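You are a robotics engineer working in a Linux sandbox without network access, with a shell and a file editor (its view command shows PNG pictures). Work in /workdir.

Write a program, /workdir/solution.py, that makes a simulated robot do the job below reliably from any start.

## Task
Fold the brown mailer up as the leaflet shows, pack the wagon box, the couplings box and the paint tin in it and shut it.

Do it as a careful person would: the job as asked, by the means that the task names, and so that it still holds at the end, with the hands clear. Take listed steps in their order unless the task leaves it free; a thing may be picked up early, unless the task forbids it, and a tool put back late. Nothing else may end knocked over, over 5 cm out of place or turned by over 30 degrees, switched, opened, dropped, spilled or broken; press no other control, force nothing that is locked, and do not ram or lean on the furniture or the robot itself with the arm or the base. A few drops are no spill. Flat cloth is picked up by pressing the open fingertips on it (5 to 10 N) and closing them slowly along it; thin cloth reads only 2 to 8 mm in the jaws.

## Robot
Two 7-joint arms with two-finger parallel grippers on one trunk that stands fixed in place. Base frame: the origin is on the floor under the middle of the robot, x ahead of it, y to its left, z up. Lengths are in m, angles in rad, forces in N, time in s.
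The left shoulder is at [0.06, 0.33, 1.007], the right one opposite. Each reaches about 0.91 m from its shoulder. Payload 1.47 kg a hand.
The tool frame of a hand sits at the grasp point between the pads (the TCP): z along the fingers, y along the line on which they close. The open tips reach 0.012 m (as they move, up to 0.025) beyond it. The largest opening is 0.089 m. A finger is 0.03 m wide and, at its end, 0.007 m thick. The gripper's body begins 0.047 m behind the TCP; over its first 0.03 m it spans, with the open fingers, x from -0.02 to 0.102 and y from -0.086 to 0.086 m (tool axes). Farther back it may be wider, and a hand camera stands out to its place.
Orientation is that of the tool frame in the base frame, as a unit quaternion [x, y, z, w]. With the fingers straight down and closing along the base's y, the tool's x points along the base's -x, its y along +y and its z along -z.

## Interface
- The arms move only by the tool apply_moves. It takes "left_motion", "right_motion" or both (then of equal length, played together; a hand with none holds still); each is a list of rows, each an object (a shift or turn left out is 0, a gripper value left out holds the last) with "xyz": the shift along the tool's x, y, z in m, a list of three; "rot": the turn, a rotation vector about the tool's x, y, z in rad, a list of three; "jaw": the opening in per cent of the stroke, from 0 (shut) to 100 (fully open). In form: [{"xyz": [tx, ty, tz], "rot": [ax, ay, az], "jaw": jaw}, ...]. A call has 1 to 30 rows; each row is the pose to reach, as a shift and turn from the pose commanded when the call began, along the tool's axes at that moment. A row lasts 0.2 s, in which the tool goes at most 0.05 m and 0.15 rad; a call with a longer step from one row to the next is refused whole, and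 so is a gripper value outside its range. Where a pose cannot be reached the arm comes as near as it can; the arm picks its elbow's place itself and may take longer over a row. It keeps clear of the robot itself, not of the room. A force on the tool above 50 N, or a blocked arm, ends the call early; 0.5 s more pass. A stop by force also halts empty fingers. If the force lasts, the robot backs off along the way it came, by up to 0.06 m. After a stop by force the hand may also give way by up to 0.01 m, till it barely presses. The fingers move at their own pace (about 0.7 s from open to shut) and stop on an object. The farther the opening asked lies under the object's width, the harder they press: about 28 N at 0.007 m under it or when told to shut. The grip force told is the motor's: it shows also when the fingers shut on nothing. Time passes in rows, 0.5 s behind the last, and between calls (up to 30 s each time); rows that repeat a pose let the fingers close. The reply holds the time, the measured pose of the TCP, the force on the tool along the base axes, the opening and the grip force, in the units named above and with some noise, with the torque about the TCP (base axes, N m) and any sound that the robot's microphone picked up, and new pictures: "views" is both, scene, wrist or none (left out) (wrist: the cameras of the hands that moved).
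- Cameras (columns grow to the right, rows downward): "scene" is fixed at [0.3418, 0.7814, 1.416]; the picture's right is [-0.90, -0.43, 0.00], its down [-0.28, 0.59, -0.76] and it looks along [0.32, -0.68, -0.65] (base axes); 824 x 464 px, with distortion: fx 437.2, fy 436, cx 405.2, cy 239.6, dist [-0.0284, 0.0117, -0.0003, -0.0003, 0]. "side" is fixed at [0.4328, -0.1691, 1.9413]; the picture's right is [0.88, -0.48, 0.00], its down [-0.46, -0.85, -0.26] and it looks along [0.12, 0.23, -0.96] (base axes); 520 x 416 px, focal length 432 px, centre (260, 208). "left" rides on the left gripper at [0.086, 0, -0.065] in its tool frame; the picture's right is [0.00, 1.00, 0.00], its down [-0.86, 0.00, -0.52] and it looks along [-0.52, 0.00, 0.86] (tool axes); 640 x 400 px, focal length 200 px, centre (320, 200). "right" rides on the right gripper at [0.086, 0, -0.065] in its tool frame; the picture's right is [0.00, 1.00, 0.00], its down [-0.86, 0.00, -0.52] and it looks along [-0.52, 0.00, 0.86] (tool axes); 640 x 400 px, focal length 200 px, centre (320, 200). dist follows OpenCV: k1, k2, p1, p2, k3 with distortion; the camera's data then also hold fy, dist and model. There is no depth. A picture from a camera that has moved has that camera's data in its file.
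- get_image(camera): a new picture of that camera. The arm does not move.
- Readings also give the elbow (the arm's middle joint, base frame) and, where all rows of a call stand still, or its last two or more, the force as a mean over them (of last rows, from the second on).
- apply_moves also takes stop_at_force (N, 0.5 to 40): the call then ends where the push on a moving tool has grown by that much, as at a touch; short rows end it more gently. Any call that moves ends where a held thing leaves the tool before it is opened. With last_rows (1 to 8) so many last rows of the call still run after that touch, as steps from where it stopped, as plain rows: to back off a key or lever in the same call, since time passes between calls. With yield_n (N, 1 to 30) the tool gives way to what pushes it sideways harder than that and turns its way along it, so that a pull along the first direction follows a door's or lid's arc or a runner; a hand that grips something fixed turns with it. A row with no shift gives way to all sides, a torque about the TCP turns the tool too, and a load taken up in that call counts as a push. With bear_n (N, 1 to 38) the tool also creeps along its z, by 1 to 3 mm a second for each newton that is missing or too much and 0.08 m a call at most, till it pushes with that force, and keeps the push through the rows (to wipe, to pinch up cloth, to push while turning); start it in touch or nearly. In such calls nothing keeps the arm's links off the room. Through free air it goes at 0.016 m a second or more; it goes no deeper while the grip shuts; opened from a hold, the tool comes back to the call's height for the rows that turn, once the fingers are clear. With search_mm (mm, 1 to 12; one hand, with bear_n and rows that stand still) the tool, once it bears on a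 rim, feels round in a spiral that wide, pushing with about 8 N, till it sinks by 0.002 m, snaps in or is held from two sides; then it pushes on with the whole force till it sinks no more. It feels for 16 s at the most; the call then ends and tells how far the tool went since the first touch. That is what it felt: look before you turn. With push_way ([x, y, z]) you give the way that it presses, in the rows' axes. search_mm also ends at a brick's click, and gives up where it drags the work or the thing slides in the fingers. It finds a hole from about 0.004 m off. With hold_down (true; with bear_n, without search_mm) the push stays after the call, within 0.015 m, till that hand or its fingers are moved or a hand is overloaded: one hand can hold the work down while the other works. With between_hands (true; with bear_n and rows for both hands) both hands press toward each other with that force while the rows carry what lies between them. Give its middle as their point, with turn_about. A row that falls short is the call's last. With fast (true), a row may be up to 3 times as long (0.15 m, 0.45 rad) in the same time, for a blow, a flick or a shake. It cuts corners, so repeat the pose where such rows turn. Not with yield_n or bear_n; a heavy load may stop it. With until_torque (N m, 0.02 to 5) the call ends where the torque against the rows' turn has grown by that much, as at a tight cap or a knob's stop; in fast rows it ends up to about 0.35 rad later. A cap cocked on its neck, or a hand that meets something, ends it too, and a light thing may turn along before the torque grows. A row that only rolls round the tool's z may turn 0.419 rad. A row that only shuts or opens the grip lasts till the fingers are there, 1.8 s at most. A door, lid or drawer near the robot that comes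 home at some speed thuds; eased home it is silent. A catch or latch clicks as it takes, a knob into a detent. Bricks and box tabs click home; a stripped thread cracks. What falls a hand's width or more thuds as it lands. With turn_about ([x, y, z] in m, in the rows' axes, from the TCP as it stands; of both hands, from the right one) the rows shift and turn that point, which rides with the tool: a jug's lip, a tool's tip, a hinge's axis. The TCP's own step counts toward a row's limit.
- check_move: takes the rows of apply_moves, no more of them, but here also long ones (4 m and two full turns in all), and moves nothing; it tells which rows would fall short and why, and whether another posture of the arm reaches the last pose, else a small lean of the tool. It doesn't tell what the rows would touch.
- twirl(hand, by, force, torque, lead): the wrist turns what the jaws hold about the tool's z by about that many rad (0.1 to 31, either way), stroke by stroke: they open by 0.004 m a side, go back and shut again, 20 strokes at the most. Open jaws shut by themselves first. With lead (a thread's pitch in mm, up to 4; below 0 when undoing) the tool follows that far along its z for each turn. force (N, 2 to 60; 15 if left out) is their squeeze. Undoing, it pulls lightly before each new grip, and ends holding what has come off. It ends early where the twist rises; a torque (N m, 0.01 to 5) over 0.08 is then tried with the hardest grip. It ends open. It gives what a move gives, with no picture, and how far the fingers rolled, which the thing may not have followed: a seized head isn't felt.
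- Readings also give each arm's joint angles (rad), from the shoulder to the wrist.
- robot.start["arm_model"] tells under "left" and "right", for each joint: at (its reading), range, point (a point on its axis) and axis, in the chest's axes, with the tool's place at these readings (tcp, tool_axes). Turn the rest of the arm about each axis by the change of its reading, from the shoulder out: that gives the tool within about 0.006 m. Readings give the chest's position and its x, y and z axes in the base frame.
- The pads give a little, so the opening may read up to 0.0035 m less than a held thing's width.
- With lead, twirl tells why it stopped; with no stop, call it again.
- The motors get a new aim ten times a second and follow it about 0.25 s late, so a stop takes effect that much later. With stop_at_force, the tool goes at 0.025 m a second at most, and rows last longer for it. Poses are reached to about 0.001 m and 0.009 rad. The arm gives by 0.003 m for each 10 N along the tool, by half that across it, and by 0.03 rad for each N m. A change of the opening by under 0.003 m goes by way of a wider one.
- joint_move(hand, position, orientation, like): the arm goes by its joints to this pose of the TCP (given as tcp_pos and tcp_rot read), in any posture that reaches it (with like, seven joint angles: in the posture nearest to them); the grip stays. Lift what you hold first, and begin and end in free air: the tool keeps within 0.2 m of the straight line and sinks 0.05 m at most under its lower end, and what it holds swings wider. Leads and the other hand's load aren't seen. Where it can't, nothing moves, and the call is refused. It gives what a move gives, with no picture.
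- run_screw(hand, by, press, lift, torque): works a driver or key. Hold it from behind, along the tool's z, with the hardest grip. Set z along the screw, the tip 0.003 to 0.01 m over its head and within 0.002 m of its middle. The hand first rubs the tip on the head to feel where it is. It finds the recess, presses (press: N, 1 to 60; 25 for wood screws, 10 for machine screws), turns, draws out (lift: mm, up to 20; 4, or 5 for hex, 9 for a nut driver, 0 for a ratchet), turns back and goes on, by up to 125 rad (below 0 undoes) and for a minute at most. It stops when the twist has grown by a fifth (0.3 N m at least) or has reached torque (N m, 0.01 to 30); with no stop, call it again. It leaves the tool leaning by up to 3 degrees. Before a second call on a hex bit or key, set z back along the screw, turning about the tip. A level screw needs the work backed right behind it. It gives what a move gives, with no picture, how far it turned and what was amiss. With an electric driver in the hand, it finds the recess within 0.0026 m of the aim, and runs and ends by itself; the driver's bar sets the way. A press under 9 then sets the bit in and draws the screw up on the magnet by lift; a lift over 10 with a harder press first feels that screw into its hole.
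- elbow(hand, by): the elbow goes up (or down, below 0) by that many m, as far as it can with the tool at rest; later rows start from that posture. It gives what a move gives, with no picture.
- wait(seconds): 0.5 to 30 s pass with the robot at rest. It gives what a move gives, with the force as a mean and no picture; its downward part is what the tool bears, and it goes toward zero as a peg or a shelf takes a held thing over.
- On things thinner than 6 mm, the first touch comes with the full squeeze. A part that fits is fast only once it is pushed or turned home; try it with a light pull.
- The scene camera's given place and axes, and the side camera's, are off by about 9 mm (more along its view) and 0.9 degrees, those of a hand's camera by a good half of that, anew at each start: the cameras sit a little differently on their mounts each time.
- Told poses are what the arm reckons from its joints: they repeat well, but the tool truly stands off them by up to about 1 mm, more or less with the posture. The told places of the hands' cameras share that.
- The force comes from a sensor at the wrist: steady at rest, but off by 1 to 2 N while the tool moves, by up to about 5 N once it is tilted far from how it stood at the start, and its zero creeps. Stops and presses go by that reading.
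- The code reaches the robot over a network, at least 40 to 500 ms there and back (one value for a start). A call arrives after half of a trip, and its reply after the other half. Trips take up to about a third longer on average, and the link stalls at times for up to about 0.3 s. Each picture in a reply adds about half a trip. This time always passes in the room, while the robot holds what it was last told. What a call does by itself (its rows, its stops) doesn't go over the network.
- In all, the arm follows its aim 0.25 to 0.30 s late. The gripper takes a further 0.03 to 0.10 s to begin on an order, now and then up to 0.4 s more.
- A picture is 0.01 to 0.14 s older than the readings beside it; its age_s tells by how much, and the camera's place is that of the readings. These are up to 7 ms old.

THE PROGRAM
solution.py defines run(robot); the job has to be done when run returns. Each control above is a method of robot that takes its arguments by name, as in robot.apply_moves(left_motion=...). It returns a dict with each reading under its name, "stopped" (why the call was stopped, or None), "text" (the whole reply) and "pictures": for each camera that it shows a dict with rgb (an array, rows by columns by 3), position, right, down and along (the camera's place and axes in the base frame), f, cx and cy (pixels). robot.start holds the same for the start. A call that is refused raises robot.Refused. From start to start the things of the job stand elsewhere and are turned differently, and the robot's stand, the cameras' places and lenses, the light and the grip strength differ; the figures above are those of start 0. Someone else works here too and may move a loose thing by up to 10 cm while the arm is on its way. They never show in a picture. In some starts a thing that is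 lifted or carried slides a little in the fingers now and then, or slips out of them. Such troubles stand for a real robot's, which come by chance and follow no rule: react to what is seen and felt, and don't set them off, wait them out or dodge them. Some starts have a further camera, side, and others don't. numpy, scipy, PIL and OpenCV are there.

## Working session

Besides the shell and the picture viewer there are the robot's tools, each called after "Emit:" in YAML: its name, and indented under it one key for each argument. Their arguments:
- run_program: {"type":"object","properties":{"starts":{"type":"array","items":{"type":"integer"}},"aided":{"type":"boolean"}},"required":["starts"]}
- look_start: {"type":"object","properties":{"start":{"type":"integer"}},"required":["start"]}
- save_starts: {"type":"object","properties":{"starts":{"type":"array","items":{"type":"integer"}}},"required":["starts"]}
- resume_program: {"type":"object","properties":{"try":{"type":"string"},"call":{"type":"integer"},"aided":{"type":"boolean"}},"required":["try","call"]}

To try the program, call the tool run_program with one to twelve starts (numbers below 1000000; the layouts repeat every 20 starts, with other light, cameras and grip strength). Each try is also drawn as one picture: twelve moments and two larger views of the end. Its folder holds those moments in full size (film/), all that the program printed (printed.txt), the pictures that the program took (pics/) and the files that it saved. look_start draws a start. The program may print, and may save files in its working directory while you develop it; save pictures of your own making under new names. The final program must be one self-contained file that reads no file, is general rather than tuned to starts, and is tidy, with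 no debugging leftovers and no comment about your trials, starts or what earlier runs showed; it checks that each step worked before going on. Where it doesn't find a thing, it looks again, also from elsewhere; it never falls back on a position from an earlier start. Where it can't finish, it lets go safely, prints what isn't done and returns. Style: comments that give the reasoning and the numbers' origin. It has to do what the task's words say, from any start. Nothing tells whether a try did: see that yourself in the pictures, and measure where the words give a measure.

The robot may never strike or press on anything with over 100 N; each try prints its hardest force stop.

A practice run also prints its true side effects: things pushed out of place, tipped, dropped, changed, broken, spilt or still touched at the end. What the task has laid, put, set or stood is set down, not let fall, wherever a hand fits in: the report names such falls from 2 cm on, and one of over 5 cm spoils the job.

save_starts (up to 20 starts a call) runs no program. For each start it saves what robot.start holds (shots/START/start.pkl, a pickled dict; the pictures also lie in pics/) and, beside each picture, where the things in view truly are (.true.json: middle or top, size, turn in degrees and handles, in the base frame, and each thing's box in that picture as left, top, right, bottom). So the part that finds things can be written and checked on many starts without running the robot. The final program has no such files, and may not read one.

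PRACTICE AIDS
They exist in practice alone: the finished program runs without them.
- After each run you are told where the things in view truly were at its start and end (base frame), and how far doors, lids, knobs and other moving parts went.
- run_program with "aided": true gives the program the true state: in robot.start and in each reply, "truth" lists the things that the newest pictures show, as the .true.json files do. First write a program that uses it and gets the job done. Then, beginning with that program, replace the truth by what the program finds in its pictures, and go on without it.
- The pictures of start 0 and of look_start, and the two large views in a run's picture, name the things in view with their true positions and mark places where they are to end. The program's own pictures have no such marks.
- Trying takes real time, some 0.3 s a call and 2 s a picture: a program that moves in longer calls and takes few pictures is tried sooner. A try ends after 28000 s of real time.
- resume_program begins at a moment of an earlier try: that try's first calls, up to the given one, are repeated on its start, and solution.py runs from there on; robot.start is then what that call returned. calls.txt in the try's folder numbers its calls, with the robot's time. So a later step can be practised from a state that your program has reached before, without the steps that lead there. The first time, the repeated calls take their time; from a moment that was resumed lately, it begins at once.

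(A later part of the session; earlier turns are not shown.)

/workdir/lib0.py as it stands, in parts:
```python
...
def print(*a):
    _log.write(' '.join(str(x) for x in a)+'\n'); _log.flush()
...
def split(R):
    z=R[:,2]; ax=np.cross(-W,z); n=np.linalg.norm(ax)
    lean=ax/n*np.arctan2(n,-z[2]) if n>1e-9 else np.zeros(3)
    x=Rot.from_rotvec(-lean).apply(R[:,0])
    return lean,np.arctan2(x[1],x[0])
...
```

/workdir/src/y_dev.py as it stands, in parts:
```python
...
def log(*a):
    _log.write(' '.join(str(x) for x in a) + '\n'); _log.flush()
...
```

View /workdir/pics/t.png

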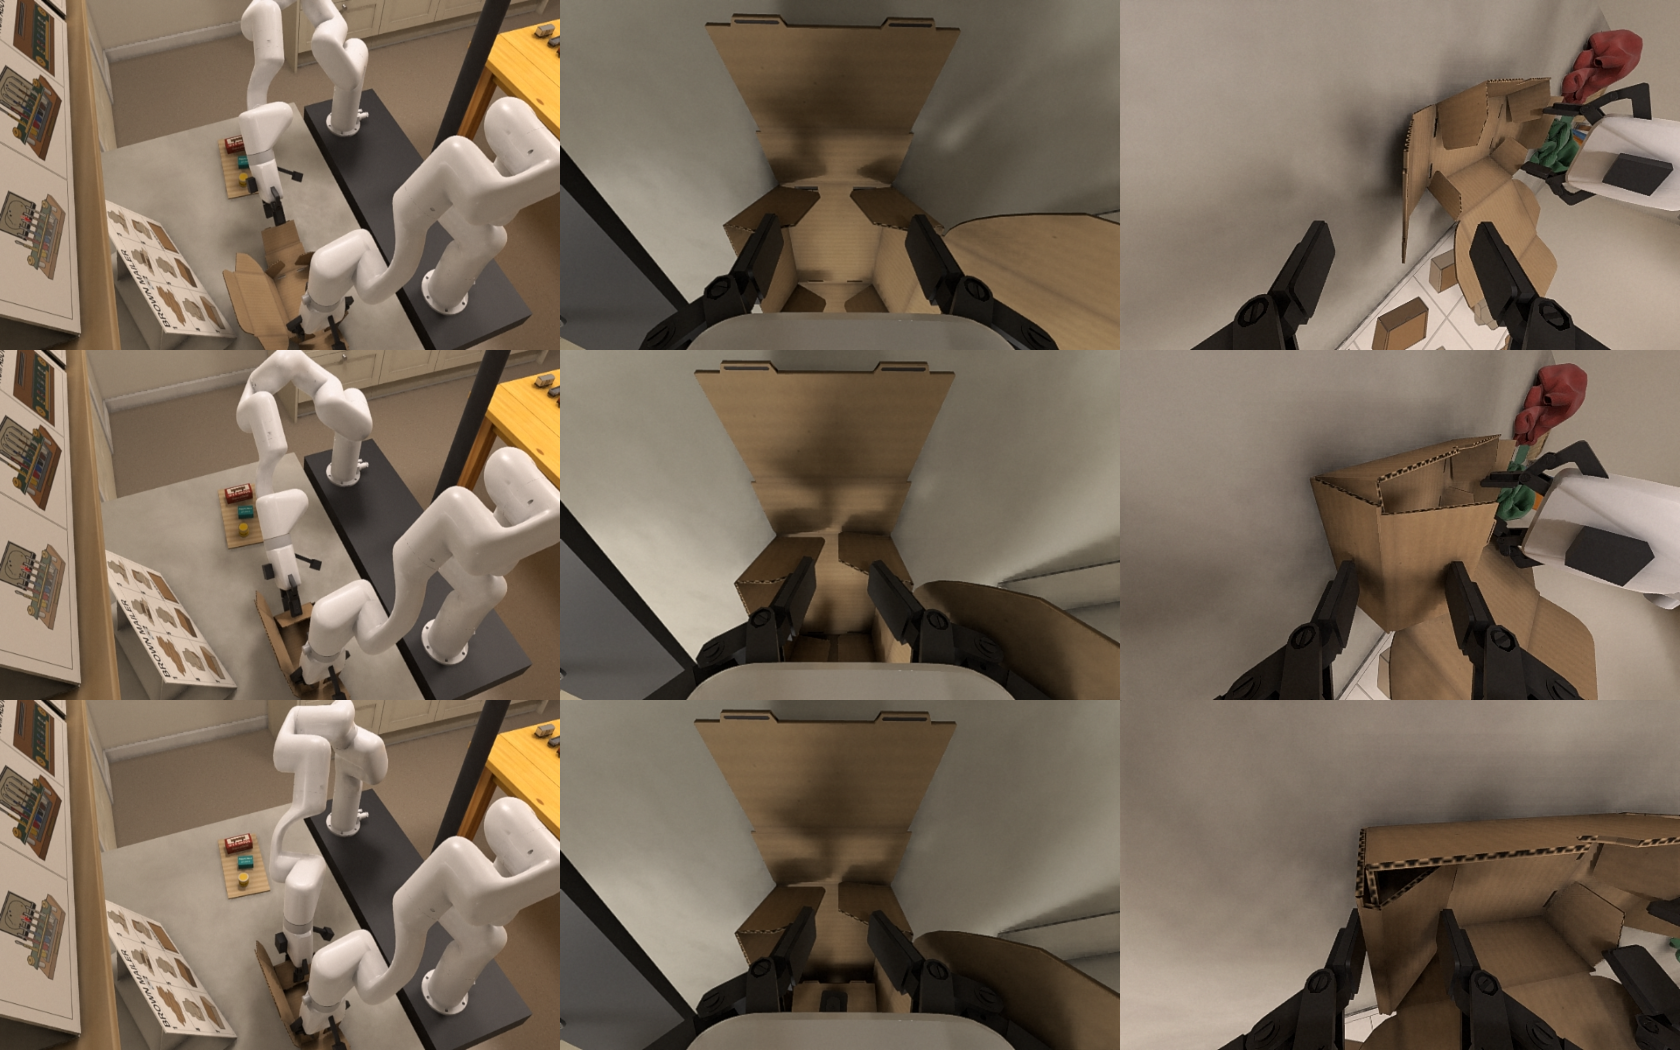

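```bash
cd /workdir && python3 - <<'E'
import cv2,glob,numpy as np
d='/workdir/runs/068_start123/'
def z(f,x0,y0,x1,y1,k): 
    im=cv2.imread(d+f)[y0:y1,x0:x1]; return cv2.resize(np.uint8(255*(im/255.)**0.6),None,fx=k,fy=k,interpolation=cv2.INTER_CUBIC)
a=np.hstack([z('snap_181_upright_left.png',180,190,440,360,2.5),z('snap_189_mid_left.png',180,190,440,360,2.5)])
b=np.hstack([z('snap_190_mid_right.png',250,110,510,280,2.5),z('snap_195_low_right.png',250,110,510,280,2.5)])
cv2.imwrite('/workdir/pics/t.png',np.vstack([a,b]))
E
grep -n "3 \* V" src_0*/f_fold.py | cut -c1-140
```

```text
src_055/f_fold.py:149:    return tip_at(96 * out + 3 * V + z * W, tool(out), w)
src_059/f_fold.py:158:    return tip_at(96 * out + 3 * V + z * W, tool(out), w)
src_060/f_fold.py:163:    return tip_at(96 * out + 3 * V + z * W, tool(out), w)
src_061/f_fold.py:233:        return tip_at(-96 * out + 3 * V + z * W, tool(-out), w)
src_062/f_fold.py:233:        return tip_at(-96 * out + 3 * V + z * W, tool(-out), w)
src_064/f_fold.py:233:        return tip_at(-96 * out + 3 * V + z * W, tool(-out), w)
src_066/f_fold.py:233:        return tip_at(-96 * out + 3 * V + z * W, tool(-out), w)
```

View /workdir/pics/t.png

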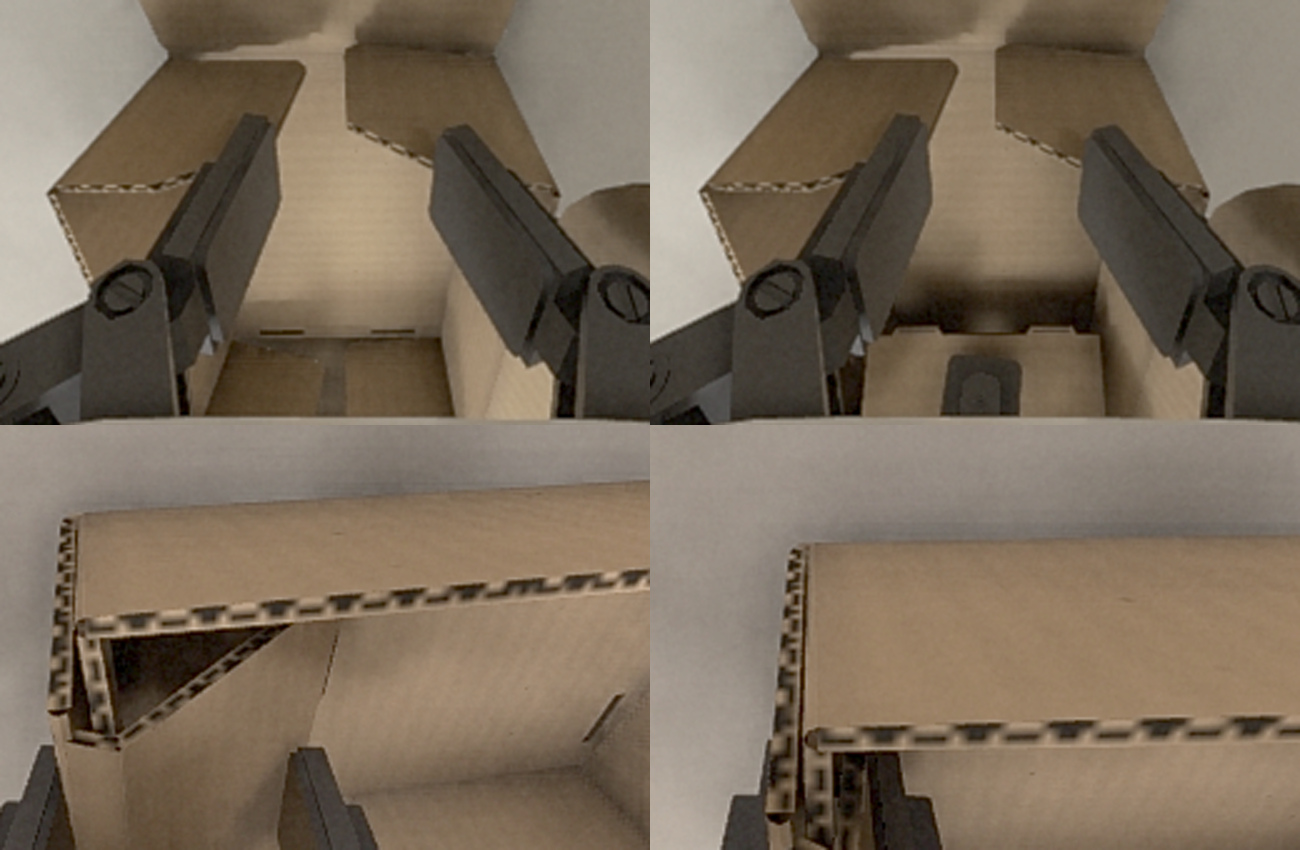

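```bash
cd /workdir && python3 - <<'E'
import glob,re,numpy as np
rows=[]
for d in sorted(glob.glob('runs/06[0-47]_start*')):
    try: t=open(d+'/log.txt').read()
    except: continue
    if 'STEP lock the right' not in t: continue
    t=t[t.index('STEP lock the right')+5:]; g={}
    for l in t.split('\n'):
        tag=l.split(' t=')[0]
        if l.startswith('STEP'): break
        if tag in('on ears','up','mid','unheld') and tag not in g and l.count('|')>=2:
            a={k:int(v) for k,v in re.findall(r'(\w+)=(-?\d+)',l.split('|')[1])}; M=re.search(r'M\[(.*?)\] (\S+)',l); e=re.search(r'L e\[(.*?)\] F\[(.*?)\]',l)
            if M: a['M']=np.array(M[1].split(),float); a['yaw']=float(M[2])
            if e: a['e']=np.array(e[1].split(),float); a['F']=np.array(e[2].split(),float)
            g[tag]=a
    try:
        off=3+g['up']['e'][1]-g['up']['M'][1]+96*np.radians(g['up']['yaw'])
        rows.append((off,d[5:8]+'/'+d.split('start')[1],g['on ears'].get('bw'),g['on ears'].get('fw'),g['mid'].get('rwt'),g['unheld'].get('bw'),g['unheld'].get('fw'),g['up']['e'][2],g['up']['F'][2]))
    except KeyError as k: pass
for r in sorted(rows): print('%.1f %s rest %s/%s top %s after %s/%s ez %.0f F %.0f'%r)
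E
```

```text
2.0 060/53 rest 63/68 top 99 after 89/90 ez 3 F 6
3.3 062/83 rest 63/66 top 99 after 88/87 ez 3 F 5
3.3 067/118 rest 64/65 top 99 after 87/85 ez 3 F 5
4.0 060/56 rest 63/66 top 99 after 86/87 ez 3 F 5
4.0 061/69 rest 65/65 top 88 after 86/86 ez 2 F 6
4.0 061/73 rest 62/66 top 99 after 87/88 ez 3 F 6
4.0 062/73 rest 62/66 top 99 after 89/87 ez 2 F 6
4.3 062/96 rest 59/66 top 88 after 84/88 ez 3 F 6
5.0 060/50 rest 63/66 top 99 after 89/88 ez 2 F 5
5.0 061/60 rest 64/66 top 100 after 89/89 ez 2 F 5
5.0 061/66 rest 64/66 top 99 after 88/88 ez 3 F 6
5.0 061/71 rest 62/69 top 99 after 87/90 ez 2 F 6
5.0 061/75 rest 63/65 top 99 after 88/84 ez 3 F 5
5.0 062/85 rest 62/66 top 95 after 87/87 ez 3 F 5
5.0 062/89 rest 62/65 top 99 after 86/87 ez 4 F 6
5.0 064/104 rest 63/66 top 90 after 84/87 ez 2 F 5
5.0 064/110 rest 61/66 top 98 after 87/87 ez 3 F 5
5.0 067/105 rest 64/67 top 100 after 88/89 ez 3 F 6
5.3 061/72 rest 63/66 top 99 after 89/87 ez 3 F 5
5.3 061/74 rest 64/68 top 98 after 88/89 ez 2 F 6
5.3 062/82 rest 64/66 top 99 after 89/86 ez 3 F 5
5.3 062/90 rest 63/66 top 99 after 88/88 ez 3 F 5
5.3 064/103 rest 64/65 top 99 after 87/86 ez 4 F 6
5.3 067/82 rest 63/66 top 99 after 88/88 ez 3 F 6
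6.0 060/40 rest 63/66 top 99 after 89/87 ez 3 F 5
6.0 060/43 rest 64/66 top 99 after 89/87 ez 3 F 5
6.0 060/45 rest 63/66 top 99 after 87/87 ez 4 F 6
6.0 060/47 rest 64/65 top 99 after 87/85 ez 3 F 6
6.0 061/61 rest 62/65 top 99 after 89/87 ez 2 F 5
6.0 061/77 rest 62/66 top 99 after 89/88 ez 3 F 5
6.0 061/79 rest 63/67 top 90 after 86/87 ez 3 F 6
6.0 062/87 rest 64/66 top 100 after 90/87 ez 3 F 6
6.0 062/88 rest 59/66 top 90 after 89/89 ez 4 F 5
6.0 062/98 rest 62/66 top 99 after 88/88 ez 2 F 6
6.0 064/100 rest 65/67 top 99 after 90/87 ez 3 F 6
6.0 064/105 rest 63/67 top 99 after 87/89 ez 2 F 6
6.0 064/108 rest 61/67 top 98 after 83/84 ez 3 F 6
6.0 064/109 rest 62/64 top 96 after 85/83 ez 4 F 6
6.0 064/112 rest 63/67 top 99 after 87/88 ez 3 F 5
6.0 064/117 rest 62/63 top 90 after 87/84 ez 3 F 6
6.0 064/118 rest 59/65 top 74 after 83/83 ez 4 F 6
6.0 064/119 rest 64/65 top 99 after 87/87 ez 3 F 6
6.0 067/107 rest 63/65 top 99 after 86/86 ez 3 F 6
6.0 067/122 rest 65/66 top 99 after 89/87 ez 3 F 6
6.3 060/48 rest 63/66 top 99 after 87/87 ez 4 F 5
6.3 060/49 rest 63/64 top 94 after 87/86 ez 4 F 6
6.3 064/107 rest 64/66 top 99 after 86/86 ez 3 F 5
7.0 060/42 rest 65/66 top 99 after 89/87 ez 3 F 6
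7.0 060/54 rest 64/67 top 99 after 89/88 ez 4 F 6
7.0 060/58 rest 63/65 top 99 after 88/88 ez 3 F 5
7.0 062/79 rest 64/63 top 96 after 89/85 ez 3 F 6
7.0 062/93 rest 64/66 top 99 after 90/88 ez 2 F 5
8.0 061/64 rest 65/65 top 99 after 90/87 ez 3 F 6
8.0 067/123 rest 66/65 top 63 after 89/82 ez 3 F 6
```

```bash
cd /workdir && ls && cat mk && cat src/y_dev.py && wc -l src/*.py
```

```text
__pycache__
c1.py
chk.py
ears.py
ends.py
exp.py
final_066.py
g1.py
g2.py
g3.py
g4.py
g5.py
g6.py
g7.py
g8.py
g9.py
geom_avg.py
kin.py
lay2.py
layout.py
lg
lh
lib0.py
lk.py
locks.py
lq
ls_
lv.py
mk
ortho.py
ov.py
pics
reach.py
runs
shots
show_truth.py
sl.py
slsim.py
smoke.py
solution.py
src
src_055
src_059
src_060
src_061
src_062
src_064
src_066
start0
tile.py
v1.py
v2.py
v3.py
v4.py
v5.py
vt.py
#!/usr/bin/env python3
# mk [until=step] [from=run_startN:step]  -> dev build ;  mk final -> stripped build
import sys,glob,re,pickle,py_compile,time,os
os.chdir('/workdir'); a=dict((x.split('=')+[''])[:2] for x in sys.argv[1:])
s=''.join(open(f).read() for f in sorted(glob.glob('src/[a-x]_*.py')))
if 'final' in a:
    D='(say|log|heard|keep|report|broke|mark|DEBUG)'
    out=[]
    for l in s.split('\n'):
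        if re.match(r'\s*'+D+r'[(.\[ ]',l) or 'steps = begin(' in l: continue
        out.append(re.sub(r'; '+D+r'\(.*','',l))
    s=re.sub(r'\n{4,}','\n\n\n','\n'.join(out)).rstrip()+'\n'
else:
    res=[]
    for one in a['from'].split(',') if 'from' in a else []:
        run,step=one.split(':'); f=glob.glob(f'runs/{run}/job_*{step}*.pkl'); assert len(f)==1,f
        blob=open(f[0],'rb').read(); name=f[0].split('job_')[1][:-4].replace('_',' '); res.append((name,blob,float([l for l in open(f'runs/{run}/log.txt') if l.startswith('STEP '+name)][0].split('t=')[1]))); print('resume',run,'call',pickle.loads(blob)['call'])
    s+=open('src/y_dev.py').read()+f"RESUME = {res!r}\nUNTIL = {a.get('until')!r}\n"
open('solution.py','w').write(s); py_compile.compile('solution.py',doraise=True); print('built',len(s.split('\n')),'lines',time.strftime('%T'))

import pickle
np.set_printoptions(precision=1, suppress=True, linewidth=200)
_log = open('log.txt', 'w')
def log(*a):
    _log.write(' '.join(str(x) for x in a) + '\n'); _log.flush()
TRUTH = {}
SNAP = ('on ears', 'upright', 'up', 'mid', 'low')
def note(o):
    for t in o.get('truth', []) or []: TRUTH[t['name'].replace('brown mailer ', '')] = t
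def true_pose(T):
    t = T['brown mailer']; c = np.array(t['centre'][:2]) * 1000; y = np.radians(t['yaw'])
    R = np.array([[np.cos(y), -np.sin(y)], [np.sin(y), np.cos(y)]]); A = [[1, 0, 0], [0, 1, 0], [0, 0, 57.3]]; b = [0, 0, 0]
    for n, p in (('front wall', (0, -56.5)), ('back wall', (0, 56.5)), ('left outer wall', (-93.2, 0)), ('right outer wall', (93.2, 0))):
        if n in T:
            q = R @ p; d = np.array(T[n]['pivot'][:2]) * 1000 - c - q
            if abs(d).max() < 2.2:
                A += [[1, 0, -q[1]], [0, 1, q[0]]]; b += list(d)
                A += [[0, 0, 50]]; b += [50 * np.radians(wrap(heading(T[n]['axis']) - t['yaw'], 90))]
    d = np.linalg.lstsq(np.array(A, float), np.array(b, float), rcond=None)[0]
    return np.array([*(c + d[:2]), t['yaw'] + np.degrees(d[2])])
def truth_frame(g): pass
def truth_angles(g=None):
    return {''.join(w[0] for w in n.split()): t['now'] for n, t in TRUTH.items() if 'now' in t}
def say(g, tag, hands=HANDS):
    o = g.reading; note(o)
    if tag in SNAP:
        seen = {}
        for cam in ('scene', 'left', 'right'):
            r = g.robot.get_image(camera=cam); cv2.imwrite(f'snap_{_calls[0]:03d}_{tag.replace(" ", "")}_{cam}.png', r['pictures'][cam]['rgb'][..., ::-1])
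            seen.update({''.join(w[0] for w in t['name'].split()[2:]): round(t['now']) for t in r.get('truth', []) if 'now' in t})
        log('SNAP', tag, {k: seen.get(k) for k in ('bw', 'fw', 'l', 'lbe', 'lfe', 'rbe', 'rfe', 'rlw')})
    tr = sorted(o.get('truth', []) or [], key=lambda t: t['name'])
    a = ' '.join(f"{''.join(w[0] for w in t['name'].split()[2:])}={t['now']:.0f}" for t in tr if 'now' in t and abs(t['now']) > 2.5)
    m = ' '.join(f"M{np.round(g.axes.T @ (np.array(t['centre']) * 1000 - g.origin))} {wrap(t['yaw'] - heading(g.axes[:, 0])):.0f} {t['tilt']}" for t in tr if t['name'] == 'brown mailer')
    m += ''.join(f' J{h[0]}{np.array(o[h + "_joint angles"])}' for h in HANDS if abs(o[h + '_joint angles'][2]) > 1.5)
    snd = [l for l in o.get('text', '').split('\n') if 'click' in l or 'thud' in l]
    log(f"{tag} t={o['time']:.0f}", *[f"{h[0].upper()} e{np.round(g.sensed(h).p - g.aim(h).p).astype(int)} F{np.round(g.force(h)).astype(int)} w{g.sensed(h).w:.0f}" for h in hands if np.linalg.norm(g.force(h)) > 1.5 or np.linalg.norm(g.sensed(h).p - g.aim(h).p) > 2.5], '|', a, m, '|', o.get('stopped') or '', *snd)
def heard(o):
    l = [l for l in o.get('text', '').split('\n') if l and not l.startswith(('left_', 'right_', 'time', 'chest', 'truth', 'left joints', 'right joints', 'stopped', 'stops so'))]
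    if l: log('HEARD', l)
_n = [0]; _calls = [0]; _seen = {}; _shots = []
class Counted:
    def __init__(s, r): s._r = r; s.start = r.start; s.Refused = r.Refused; s.last = r.start
    def __getattr__(s, k):
        def f(**kw):
            _calls[0] += 1; s.last = getattr(s._r, k)(**kw); return s.last
        return f
def keep(job, cam):
    o = job.robot.last; note(o); c = dict(o['pictures'][cam]); T = {t['name'].replace('brown mailer ', ''): t for t in o.get('truth', []) or []}
    _seen.update(T); c['png'] = cv2.imencode('.png', c.pop('rgb'))[1]
    pickle.dump(dict(pictures={cam: c}, truth=T, state=dict(job.state), mounts=dict(job.mounts)), open(f'view_{_n[0]:03d}_{cam}.pkl', 'wb')); _n[0] += 1
def short(n): return ''.join(w[0] for w in n.split()) if ' ' in n else n
def report(job):
    s = job.state; e = ''
    if 'brown mailer' in _seen: e = np.array([s['x'], s['y'], s['yaw']]) - true_pose(_seen)
    log(f"LOOK v{_n[0]} t={job.rig.reading['time']:.0f} ({s['x']:.0f},{s['y']:.0f},{s['z']:.1f},{s['yaw']:.0f}) err{e}", *[f'{short(n)}={s[n]:.0f}' for n in PANELS if abs(s[n]) > 2.5]); _seen.clear()
def broke(e):
    import traceback; log('TROUBLE', e, [l.name + ':' + str(l.lineno) for l in traceback.extract_tb(e.__traceback__)][1:])
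def mark(job, name):
    log(f"STEP {name} call={_calls[0]} t={job.rig.reading['time']:.0f}")
    pickle.dump({k: ({t.name: v for t, v in job.goods.items()} if k == 'goods' else getattr(job, k)) for k in ('mounts', 'state', 'table_edge', 'goods', 'work_place')} | dict(call=_calls[0], w={h: job.rig.told[h].w for h in HANDS}), open(f"job_{name.replace(' ', '_')}.pkl", 'wb'))
def begin(job, steps):
    job.robot = job.rig.robot = Counted(job.robot)
    if RESUME:
        name, blob, _ = min(RESUME, key=lambda r: abs(r[2] - job.robot.start['time'])); d = pickle.loads(blob); _calls[0] = d.pop('call')
        for h, w in d.pop('w').items(): job.rig.told[h] = job.rig.told[h]._replace(w=w)
        d['goods'] = {t: d['goods'][t.name] for t in PACKING if t.name in d['goods']}
        job.__dict__.update(d); job.adopt(job.state)
        steps = steps[[n for n, _ in steps].index(name):]
    return steps[:[n for n, _ in steps].index(UNTIL) + 1] if UNTIL else steps
   93 src/a_geom.py
  204 src/b_rig.py
   85 src/c_shape.py
  276 src/d_sight.py
   74 src/e_place.py
  283 src/f_fold.py
   84 src/g_pack.py
  143 src/h_shut.py
  364 src/i_job.py
   71 src/y_dev.py
 1677 total
```

```bash
cd /workdir && cat src/f_fold.py
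```

```text
# ---------------------------------------------------------------------------------------------
# Folding the tray.
#
# A flap that lies flat leaves no gap for a finger. So a pad first pushes against its cut edge, along
# the card, and lifts it by friction. Let go, the flap springs back to a few mm over the table, and
# that is enough for a leaning finger to slide under it.


def parked(hand, R, w=0.0):
    """The waiting place: beside the flat blank's 221 and level with the top of the open lid."""
    return tip_at((SIDE[hand] * 260, -20, 220), R, w)


def ready(rig, **cameras):
    """Bring hands to their waiting places, each with its camera on the given side."""
    rig.ready(**{hand: parked(hand, tool(camera)) for hand, camera in cameras.items()})


def leave(rig, hand, by):
    """Draw back along the fingers and go to the waiting place; the jaws stay as they are."""
    pose = rig.aim(hand)
    if hand in rig.pressing:
        rig.pressing.discard(hand)
        pose = shifted(rig.sensed(hand)._replace(w=pose.w), 8 * W)
    rig.go(**{hand: [pose, backed(pose, by), parked(hand, pose.R, pose.w)]})


def on_arc(hinge, out, angle, radius, behind=0.0):
    """A point of a flap that lay along `out` and is folded up by `angle`, or `behind` its mid plane."""
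    return (np.asarray(hinge, float) + CARD / 2 * W + radius * (out * cos(angle) + W * sin(angle))
            + behind * (out * sin(angle) - W * cos(angle)))


def back_wall(rig):
    """Back wall, lid and tuck make one lever 226 long. Lifted at its end it takes under 1 N, and it
    folds where the moment is greatest, at the back wall's crease."""
    hinge = np.array([38, 56.5, 0])

    def pad(point, lean, w=OPEN):
        return tip_at(point, tool(U, lean, V), w, V)

    def arc(behind, *points):
        return [pad(on_arc(hinge, V, angle, radius, behind), lean) for angle, radius, lean in points]

    # The holder stands on the right side wall and leans out of the lever's sweep.
    holder = tip_at((128, 8, CARD), tool(V, 48, U))
    ready(rig, left=U, right=V)
    rig.go([pad(hinge + 234 * V + z * W, 3.5) for z in (60, 8)], [backed(holder, 80), backed(holder, 25)])
    rig.press("right", holder, -22 * W + 2 * V); say(rig, 'held')
    # Down to the table behind the edge, and 6 into it, which the arm's give turns into 8 N.
    rig.go(left=[pad(hinge + v * V + z * W, 3.5) for v, z in ((233, 0), (228, -0.5), (224, -2), (220, -3))], step=3)
    say(rig, 'pushed')
    rig.go(left=arc(1.5, (1, 220, 4), (3, 220, 6), (8, 220, 9), (14, 219, 12), (21, 216, 15), (28, 212, 15)), step=15); say(rig, 28)
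    rig.go(left=arc(1.5, (21, 217, 15), (12, 222, 9), (8, 234, 6), (1, 233, 6))); say(rig, 'off')
    # Under the edge, and over to 148 degrees; the crease gets 2 s to set there.
    rig.go(left=arc(0.5, (1, 218, 15), (8, 215, 17), (15, 213, 20), (25, 210, 22)), step=15); say(rig, 25)
    rig.go(left=arc(0.5, (40, 206, 25), (55, 205, 25), (72, 205, 25), (90, 205, 25)), step=30); say(rig, 90)
    way = arc(1.5, (105, 200, 20), (120, 200, 15), (134, 200, 10), (148, 200, 5))
    rig.go(left=way + way[-1:] * 10, step=30); say(rig, 'over')
    # Back with the lever as it springs up, and off its top.
    way = arc(1.5, (125, 200, 5), (105, 200, 5), (88, 200, 5)) + [tip_at(on_arc(hinge, V, 78, 197), tool(U), OPEN)]
    rig.go(left=way + [backed(way[-1], 45), tip_at((-200, 50, 260), tool(U), OPEN)])
    leave(rig, "right", 100); say(rig, 'back')


def front_wall(rig):
    """This lever is only 61 long and takes 3.7 N. To lift that by friction the pad has to push with
    14 N, and the holder to press with twice that so that the blank stays."""
    hinge = np.array([52, -56.5, 0])

    def pad(point, lean, w=42):
        return tip_at(point, tool(-U, lean, -V), w, -V)

    def pushing(angle, lean, along, across):
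        """The aim that puts these forces on the wall's edge."""
        edge = on_arc(hinge, -V, angle, 61, CARD / 2)
        force = along * (V * cos(angle) - W * sin(angle)) + across * (V * sin(angle) + W * cos(angle))
        return pad(edge + rig.give("right", edge, force), lean)

    # The holder presses in line with the push, leaning to the left to make room for the other hand.
    holder = tip_at((34, 18, CARD + 15 * sin(30)), tool(U, 30, -U))
    ready(rig, left=U, right=-U)
    rig.go([backed(holder, 150), backed(holder, 25)],
           [pad(hinge - 69 * V + 120 * W + 150 * U, 7), pad(hinge - 69 * V + 8 * W, 7)])
    rig.press("left", holder, -27 * W - 5 * V); say(rig, 'held')
    held = rig.aim("left")
    braced = shifted(held, rig.give("left", holder.p, -5 * V))
    zero, push = rig.force("right"), 14.0
    way = [pad(hinge - 68 * V, 7), pad(hinge - 64 * V - 0.5 * W, 7), pushing(0, 7, 4, -4), pushing(0, 7, push, -6)]
    rig.go([held] * 3 + [braced], way, step=3)
    say(rig, 'pushed')
    for part in (((3, 7, 1),), ((7, 9, 2.5), (12, 13, 3.7)), ((18, 17, 3.7), (25, 22, 3.7))):
        push += np.clip(14 + (rig.force("right") - zero) @ V, -3, 5)  # make up what the sensor says is missing
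        rig.go(right=[pushing(angle, lean, push, across) for angle, lean, across in part], step=7); say(rig, (part[-1][0], round(push)))
    rig.go(held, [pad(on_arc(hinge, -V, 20, 72), 30), pad(hinge - 72 * V + 3.5 * W, 40)]); say(rig, 'off')
    under = [pad(on_arc(hinge, -V, angle, radius, 1.5), 40) for angle, radius in ((15, 53), (30, 50), (45, 48))]
    rig.go(right=[pad(hinge - 56 * V + 3.5 * W, 40)] + under, step=8); say(rig, 'in')
    # The jaws close on the way over, so that the idle finger misses the holder.
    way = [pad(on_arc(hinge, -V, angle, 48, 1.5), 38, w)
           for angle, w in ((60, 42), (75, 42), (90, 35), (105, 28), (120, 20), (137, 14))]
    rig.go(right=way + way[-1:] * 2, step=12); say(rig, 'over')
    way = [pad(on_arc(hinge, -V, angle, 52, 1.5), 35, 14) for angle in (120, 105, 90, 70)]
    rig.go(right=way + [pad((52, -110, 110), 30, 14)], step=20)
    leave(rig, "right", 30)
    leave(rig, "left", 150); say(rig, 'front')


def drag(rig, state, x, y):
    """Take the mailer by its raised tuck and draw it to `x`, `y`, square to the robot."""
    R, t = folded(dict(state, x=0, y=0, z=0, yaw=0))[list(PANELS).index("tuck")]
    tips = R @ [-10, 252, CARD / 2] + t  # 25 up the tuck from its crease
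    # In line with the tuck, as far as the wrist, 170 mm up the hand, stays in reach.
    spare = 620 - np.hypot(*(tips - rig.shoulder("left"))[:2])
    lean = min(90 - state["tuck"], np.degrees(np.arcsin(np.clip(spare / 170, -0.1, 1))))
    grip = tip_at(tips, tool(-U, lean, V), 60)
    shift = rig.axes.T @ ([x, y, state["z"]] - rig.origin)
    turn = wrap(SQUARE - state["yaw"])
    ready(rig, left=-U, right=V)
    rig.go(left=[shifted(backed(grip, 50), -120 * U), backed(grip, 50), grip])
    rig.go(left=[grip._replace(w=0)] * 2); say(rig, 'drag grip'); log(rig.sensed('left').w)
    # The right hand keeps its distance.
    rig.go(*[[Pose(rot(W, turn * t) @ pose.p + shift * t, rot(W, turn * t) @ pose.R, pose.w)
              for t in (0.25, 0.5, 0.75, 1)] for pose in (rig.aim("left"), rig.aim("right"))], step=25)
    rig.origin, rig.axes = rig.origin + rig.axes @ shift, rot(W, SQUARE)
    rig.go(left=[rig.aim("left")._replace(w=60)] * 2); say(rig, 'dragged')
    leave(rig, "left", 50)


def hold_base(rig, hand, u=30, lean=15):
    """Hold the base down from the hand's own side; 20 N give some 10 N of friction, twice what a fold takes."""
    out = SIDE[hand] * U
    holder = tip_at(u * out + (CARD + 15 * sin(lean)) * W, tool(out, lean, out))
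    rig.go(**{hand: [backed(holder, 150), backed(holder, 25)]})
    rig.press(hand, holder, -20 * W)


def ear(rig, hand, end, wall):
    """Sweep an ear round its crease at u = 90 to about 145 degrees with the shut fingers, which lean out
    from under the lid. `end` is -1 for the front ear and 1 for the back one; its wall stands at `wall`."""
    side = SIDE[hand]
    straight = tool(V, 50, side * U)
    toward = unit([side, -0.27 if end < 0 else 0, 0])  # 15 degrees forward, past the back ear
    R = tool(side * np.cross(W, toward), 50, toward)

    def tip(u, v, z=25, R=R):
        return tip_at((side * u, end * v, z), R)

    def go(*way, **options):
        rig.go(**{hand: way}, **options)

    behind = on_arc(56.5 * V, V, wall, 58)[1] + 21  # half a finger and 6 mm behind the ear's top
    go(tip(190, behind, 85, straight), tip(150, behind, 50, straight), *[tip(124, behind, 28, straight)] * 2)
    go(tip(122, 80, R=straight), tip(125, 58, R=straight), tip(115, 40), tip(95, 20), tip(75, 17),
       *[tip(60, 29)] * 8, step=14)
    say(rig, 'ear')
    go(tip(75, 19), tip(100, 19, 30), tip(125, 25, 45), tip(190, 40, 95), step=25); say(rig, 'off')


def lid_back(rig, state):
    """The lid stands in line with the back wall and would crowd the hands once that is upright. The right
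    hand holds the wall upright by its ear, and the left bends the lid back by its tuck."""
    angle = state["back"]

    def on_ear(wall, w):
        turn = rot(U, wall - 90)
        return tip_at([90, 56.5, CARD / 2] + turn @ [0, -29, 33], turn @ tool(-V, 25, -V), w)  # the ear's middle

    def on_tuck(lid, tuck, w):
        crease = on_arc([-20, 56.5, 61], V, lid, LID)
        return tip_at(crease + 22 * (V * cos(tuck) + W * sin(tuck)), tool(-U, 90 - tuck, V), w)

    ready(rig, left=-U, right=-V)
    start = on_ear(angle, 44)
    rig.go(right=[shifted(backed(start, 70), 60 * U - 20 * V), backed(start, 50), start]); say(rig, 'at ear')
    rig.go(right=[start._replace(w=0)] * 2); say(rig, 'grip'); log(rig.sensed('right').w)
    rig.pressing.add("right")
    pull = [on_ear(wall, 0) for wall in np.linspace(angle, 90, 5)]
    rig.go(right=pull + [shifted(pull[-1], rig.give("right", pull[-1].p, -8 * W))], step=6); say(rig, 'pulled')
    # The wall lags its ear by 4 degrees, and lid and tuck have come up with it.
    start = on_tuck(state["lid"] + 86 - angle, state["tuck"] + 86 - angle, 60)
    rig.go(left=[shifted(backed(start, 50), -120 * U), backed(start, 50), start]); say(rig, 'before')
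    rig.go(left=[start._replace(w=0)] * 2)
    # Down to 35 degrees, from where the lid springs back to about 60.
    rig.go(left=[on_tuck(*p, 0) for p in ((80, 88), (65, 80), (50, 80), (35, 80), (35, 80))], step=20); say(rig, 'lid back')
    rig.go(left=[on_tuck(50, 80, 0), on_tuck(63, 80, 0)] + [on_tuck(63, 80, 60)] * 2, step=20); say(rig, 'off')
    leave(rig, "left", 50)
    rig.go(right=pull[:0:-1], step=6)
    rig.pressing.discard("right")
    rig.go(right=[pull[1]._replace(w=44)] * 2)
    leave(rig, "right", 70); say(rig, 'released')


def side_axes(hand, lean, tilt=0):
    """The jaws across a side wall, the hand leant outward by `lean` and tilted forward, off the lid, by `tilt`."""
    return rot(np.cross(W, SIDE[hand] * U), lean) @ tool(V if hand == "left" else -V, tilt, -V)


def side_pad(hand, u, z, lean, w=OPEN, tilt=0):
    """The pose with the outer pad's tip at `u` and `z`."""
    out = SIDE[hand] * U
    return tip_at(u * out + z * W - tilt / 5 * V, side_axes(hand, lean, tilt), w, out)


def curl_side(rig, hand):
    """Lift a flat side wall by its edge at u = 221 and bend it in, so that it rests clear of the table."""
    def go(*way, **options):
        rig.go(**{hand: [side_pad(hand, *p) for p in way]}, **options)

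    go((231, 40, 3.5), (231, 8, 3.5))
    go((230, 0, 3.5), (224, -0.5, 3.5), (219, -2, 3.5), (213, -3, 3.5), step=3); say(rig, 'pushed')
    # Round the crease at u = 93, 8 inside the edge's arc to keep up the push.
    go((213, 0, 4), (213, 6, 8), (212, 14, 15), (210, 22, 22), (207, 30, 30), (203, 38, 35), (198, 46, 38),
       (191, 55, 40), step=10)
    go((178, 72, 40), (162, 87, 40), (140, 100, 40), (118, 107, 40), step=15); say(rig, 'curl')
    go((160, 95, 40), (200, 70, 40), (240, 55, 40)); say(rig, 'off')


def side_wall(rig, hand, rolled):
    """Raise a curled side wall, roll its inner half over the ears and press its tabs home. The other hand
    holds the base. `rolled` says that the wall has been rolled before and has sprung open again."""
    out, holder, first = SIDE[hand] * U, OTHER[hand], hand == "right"

    def pad(u, z, lean, w, tilt=0):
        return side_pad(hand, u, z, lean, w, tilt / 3 if first else tilt)

    def upper(angle, radius, lean, w):
        """The inner pad under the wall."""
        return tip_at(on_arc(93.2 * out, out, angle, radius), side_axes(hand, lean), w, -out)

    def on_ears(w, z):
        return tip_at(-96 * out + 3 * V + z * W, tool(-out), w)

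    def go(*way, **options):
        rig.go(**{hand: way}, **options)

    # The inner wall fits only between upright front and back walls. Until one side is locked, the holder
    # rights them by pressing on the top edges of the two ears on its own side.
    if first:
        rig.unpress(holder, [tip_at(-50 * out + 85 * W, tool(-out, 15, -out)), on_ears(OPEN, 90), on_ears(OPEN, 72)])
        rig.settle(holder)
        rig.pressing.add(holder)
        rig.go(**{holder: on_ears(OPEN, 60)}, step=4); say(rig, 'on ears')
    if rolled:
        go(pad(185, 75, 50, 85), pad(185, 75, 50, 85), pad(160, 50, 50, 85))
        go(pad(125, 22, 50, 85), pad(108, 25, 50, 80), step=18); say(rig, 'again')
    else:
        # In under the wall's end, 128 from its crease, from above, since the goods may stand close by.
        go(upper(28, 170, 40, 0), upper(11, 146, 40, 0))
        go(upper(11, 123, 40, 0), upper(18, 121, 42, 0), upper(30, 118, 45, 0), upper(45, 112, 48, 0),
           upper(60, 104, 50, 0), upper(75, 98, 50, 20), step=18); say(rig, 'raise')
    if first:
        for w, z in ((80, 56.5), (70, 53), (60, 50)):
            rig.go(**{holder: on_ears(w, z)}); say(rig, 'upright')
    # The outer pad keeps the outer wall upright at u = 95 while the hand rolls upright over it and the
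    # jaws close: so the inner finger takes the inner wall over the top and down.
    go(*([] if rolled else [upper(90, 95, 50, 40), upper(102, 94, 50, 55)]), pad(96, 42, 50, 60, 10), step=14); say(rig, 'up')
    go(pad(95.5, 37, 35, 58, 18), pad(95.5, 34, 22, 54, 18), pad(95.5, 28, 10, 48, 18), step=5); say(rig, 'mid')
    go(pad(95.5, 22, 3, 42, 17), pad(95.5, 16, 0, 37, 15), pad(95.5, 13, 0, 32, 15), step=5); say(rig, 'low0')
    # At an opening of 28 the tabs meet the base, and the inner wall has to ride up 3 mm on them. The
    # hand rises with it, or the finger's friction would jam it there.
    go(pad(95.5, 15, 0, 26, 15), pad(95.5, 18, 0, 20, 15), pad(95.5, 20, 0, 14, 15), step=5); say(rig, 'low')
    shut = pad(95, 14, 0, 10, 15)._replace(w=0)
    go(*[shut] * 4); say(rig, 'pinch'); log(rig.sensed(hand).w, rig.reading[hand + '_grasp_force'])
    # The three layers are 10 thick. A light grip strokes the inner wall down, so that its tabs find their slots.
    light = shut._replace(w=7.5)
    go(light, light); log('eased', rig.sensed(hand).w, rig.reading[hand + '_grasp_force'])
    go(*[shifted(light, rig.give(hand, light.p, -14 * W) - 3 * W)] * 2, step=3); say(rig, 'stroked')
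    go(*[shut._replace(w=30)] * 3); say(rig, 'open')
    # A press on the wall's top, over the inner wall, clicks them home. The holder stays until then, or the
    # front and back walls would spring out and prop the top up with their ears.
    top = tip_at(88 * out - 5 * V + 69 * W, side_axes(hand, 0, 15))
    go(*[backed(shut._replace(w=30), 70)] * 2, *[backed(top, 14)] * 2)
    rig.press(hand, top, -24 * W); say(rig, 'seat')
    if first:
        # The ears have splayed under the holder. Its own side wall can push them aside only from about 72
        # degrees on, and jams under them otherwise, so it draws them in by 10 mm, or 20 degrees, as it leaves.
        rig.go(**{holder: shifted(rig.aim(holder), 10 * out)}, step=4); say(rig, 'drawn in')
        leave(rig, holder, 60); say(rig, 'unheld')
    leave(rig, hand, 40); say(rig, 'away')
    if not first:
        leave(rig, holder, 100)
```

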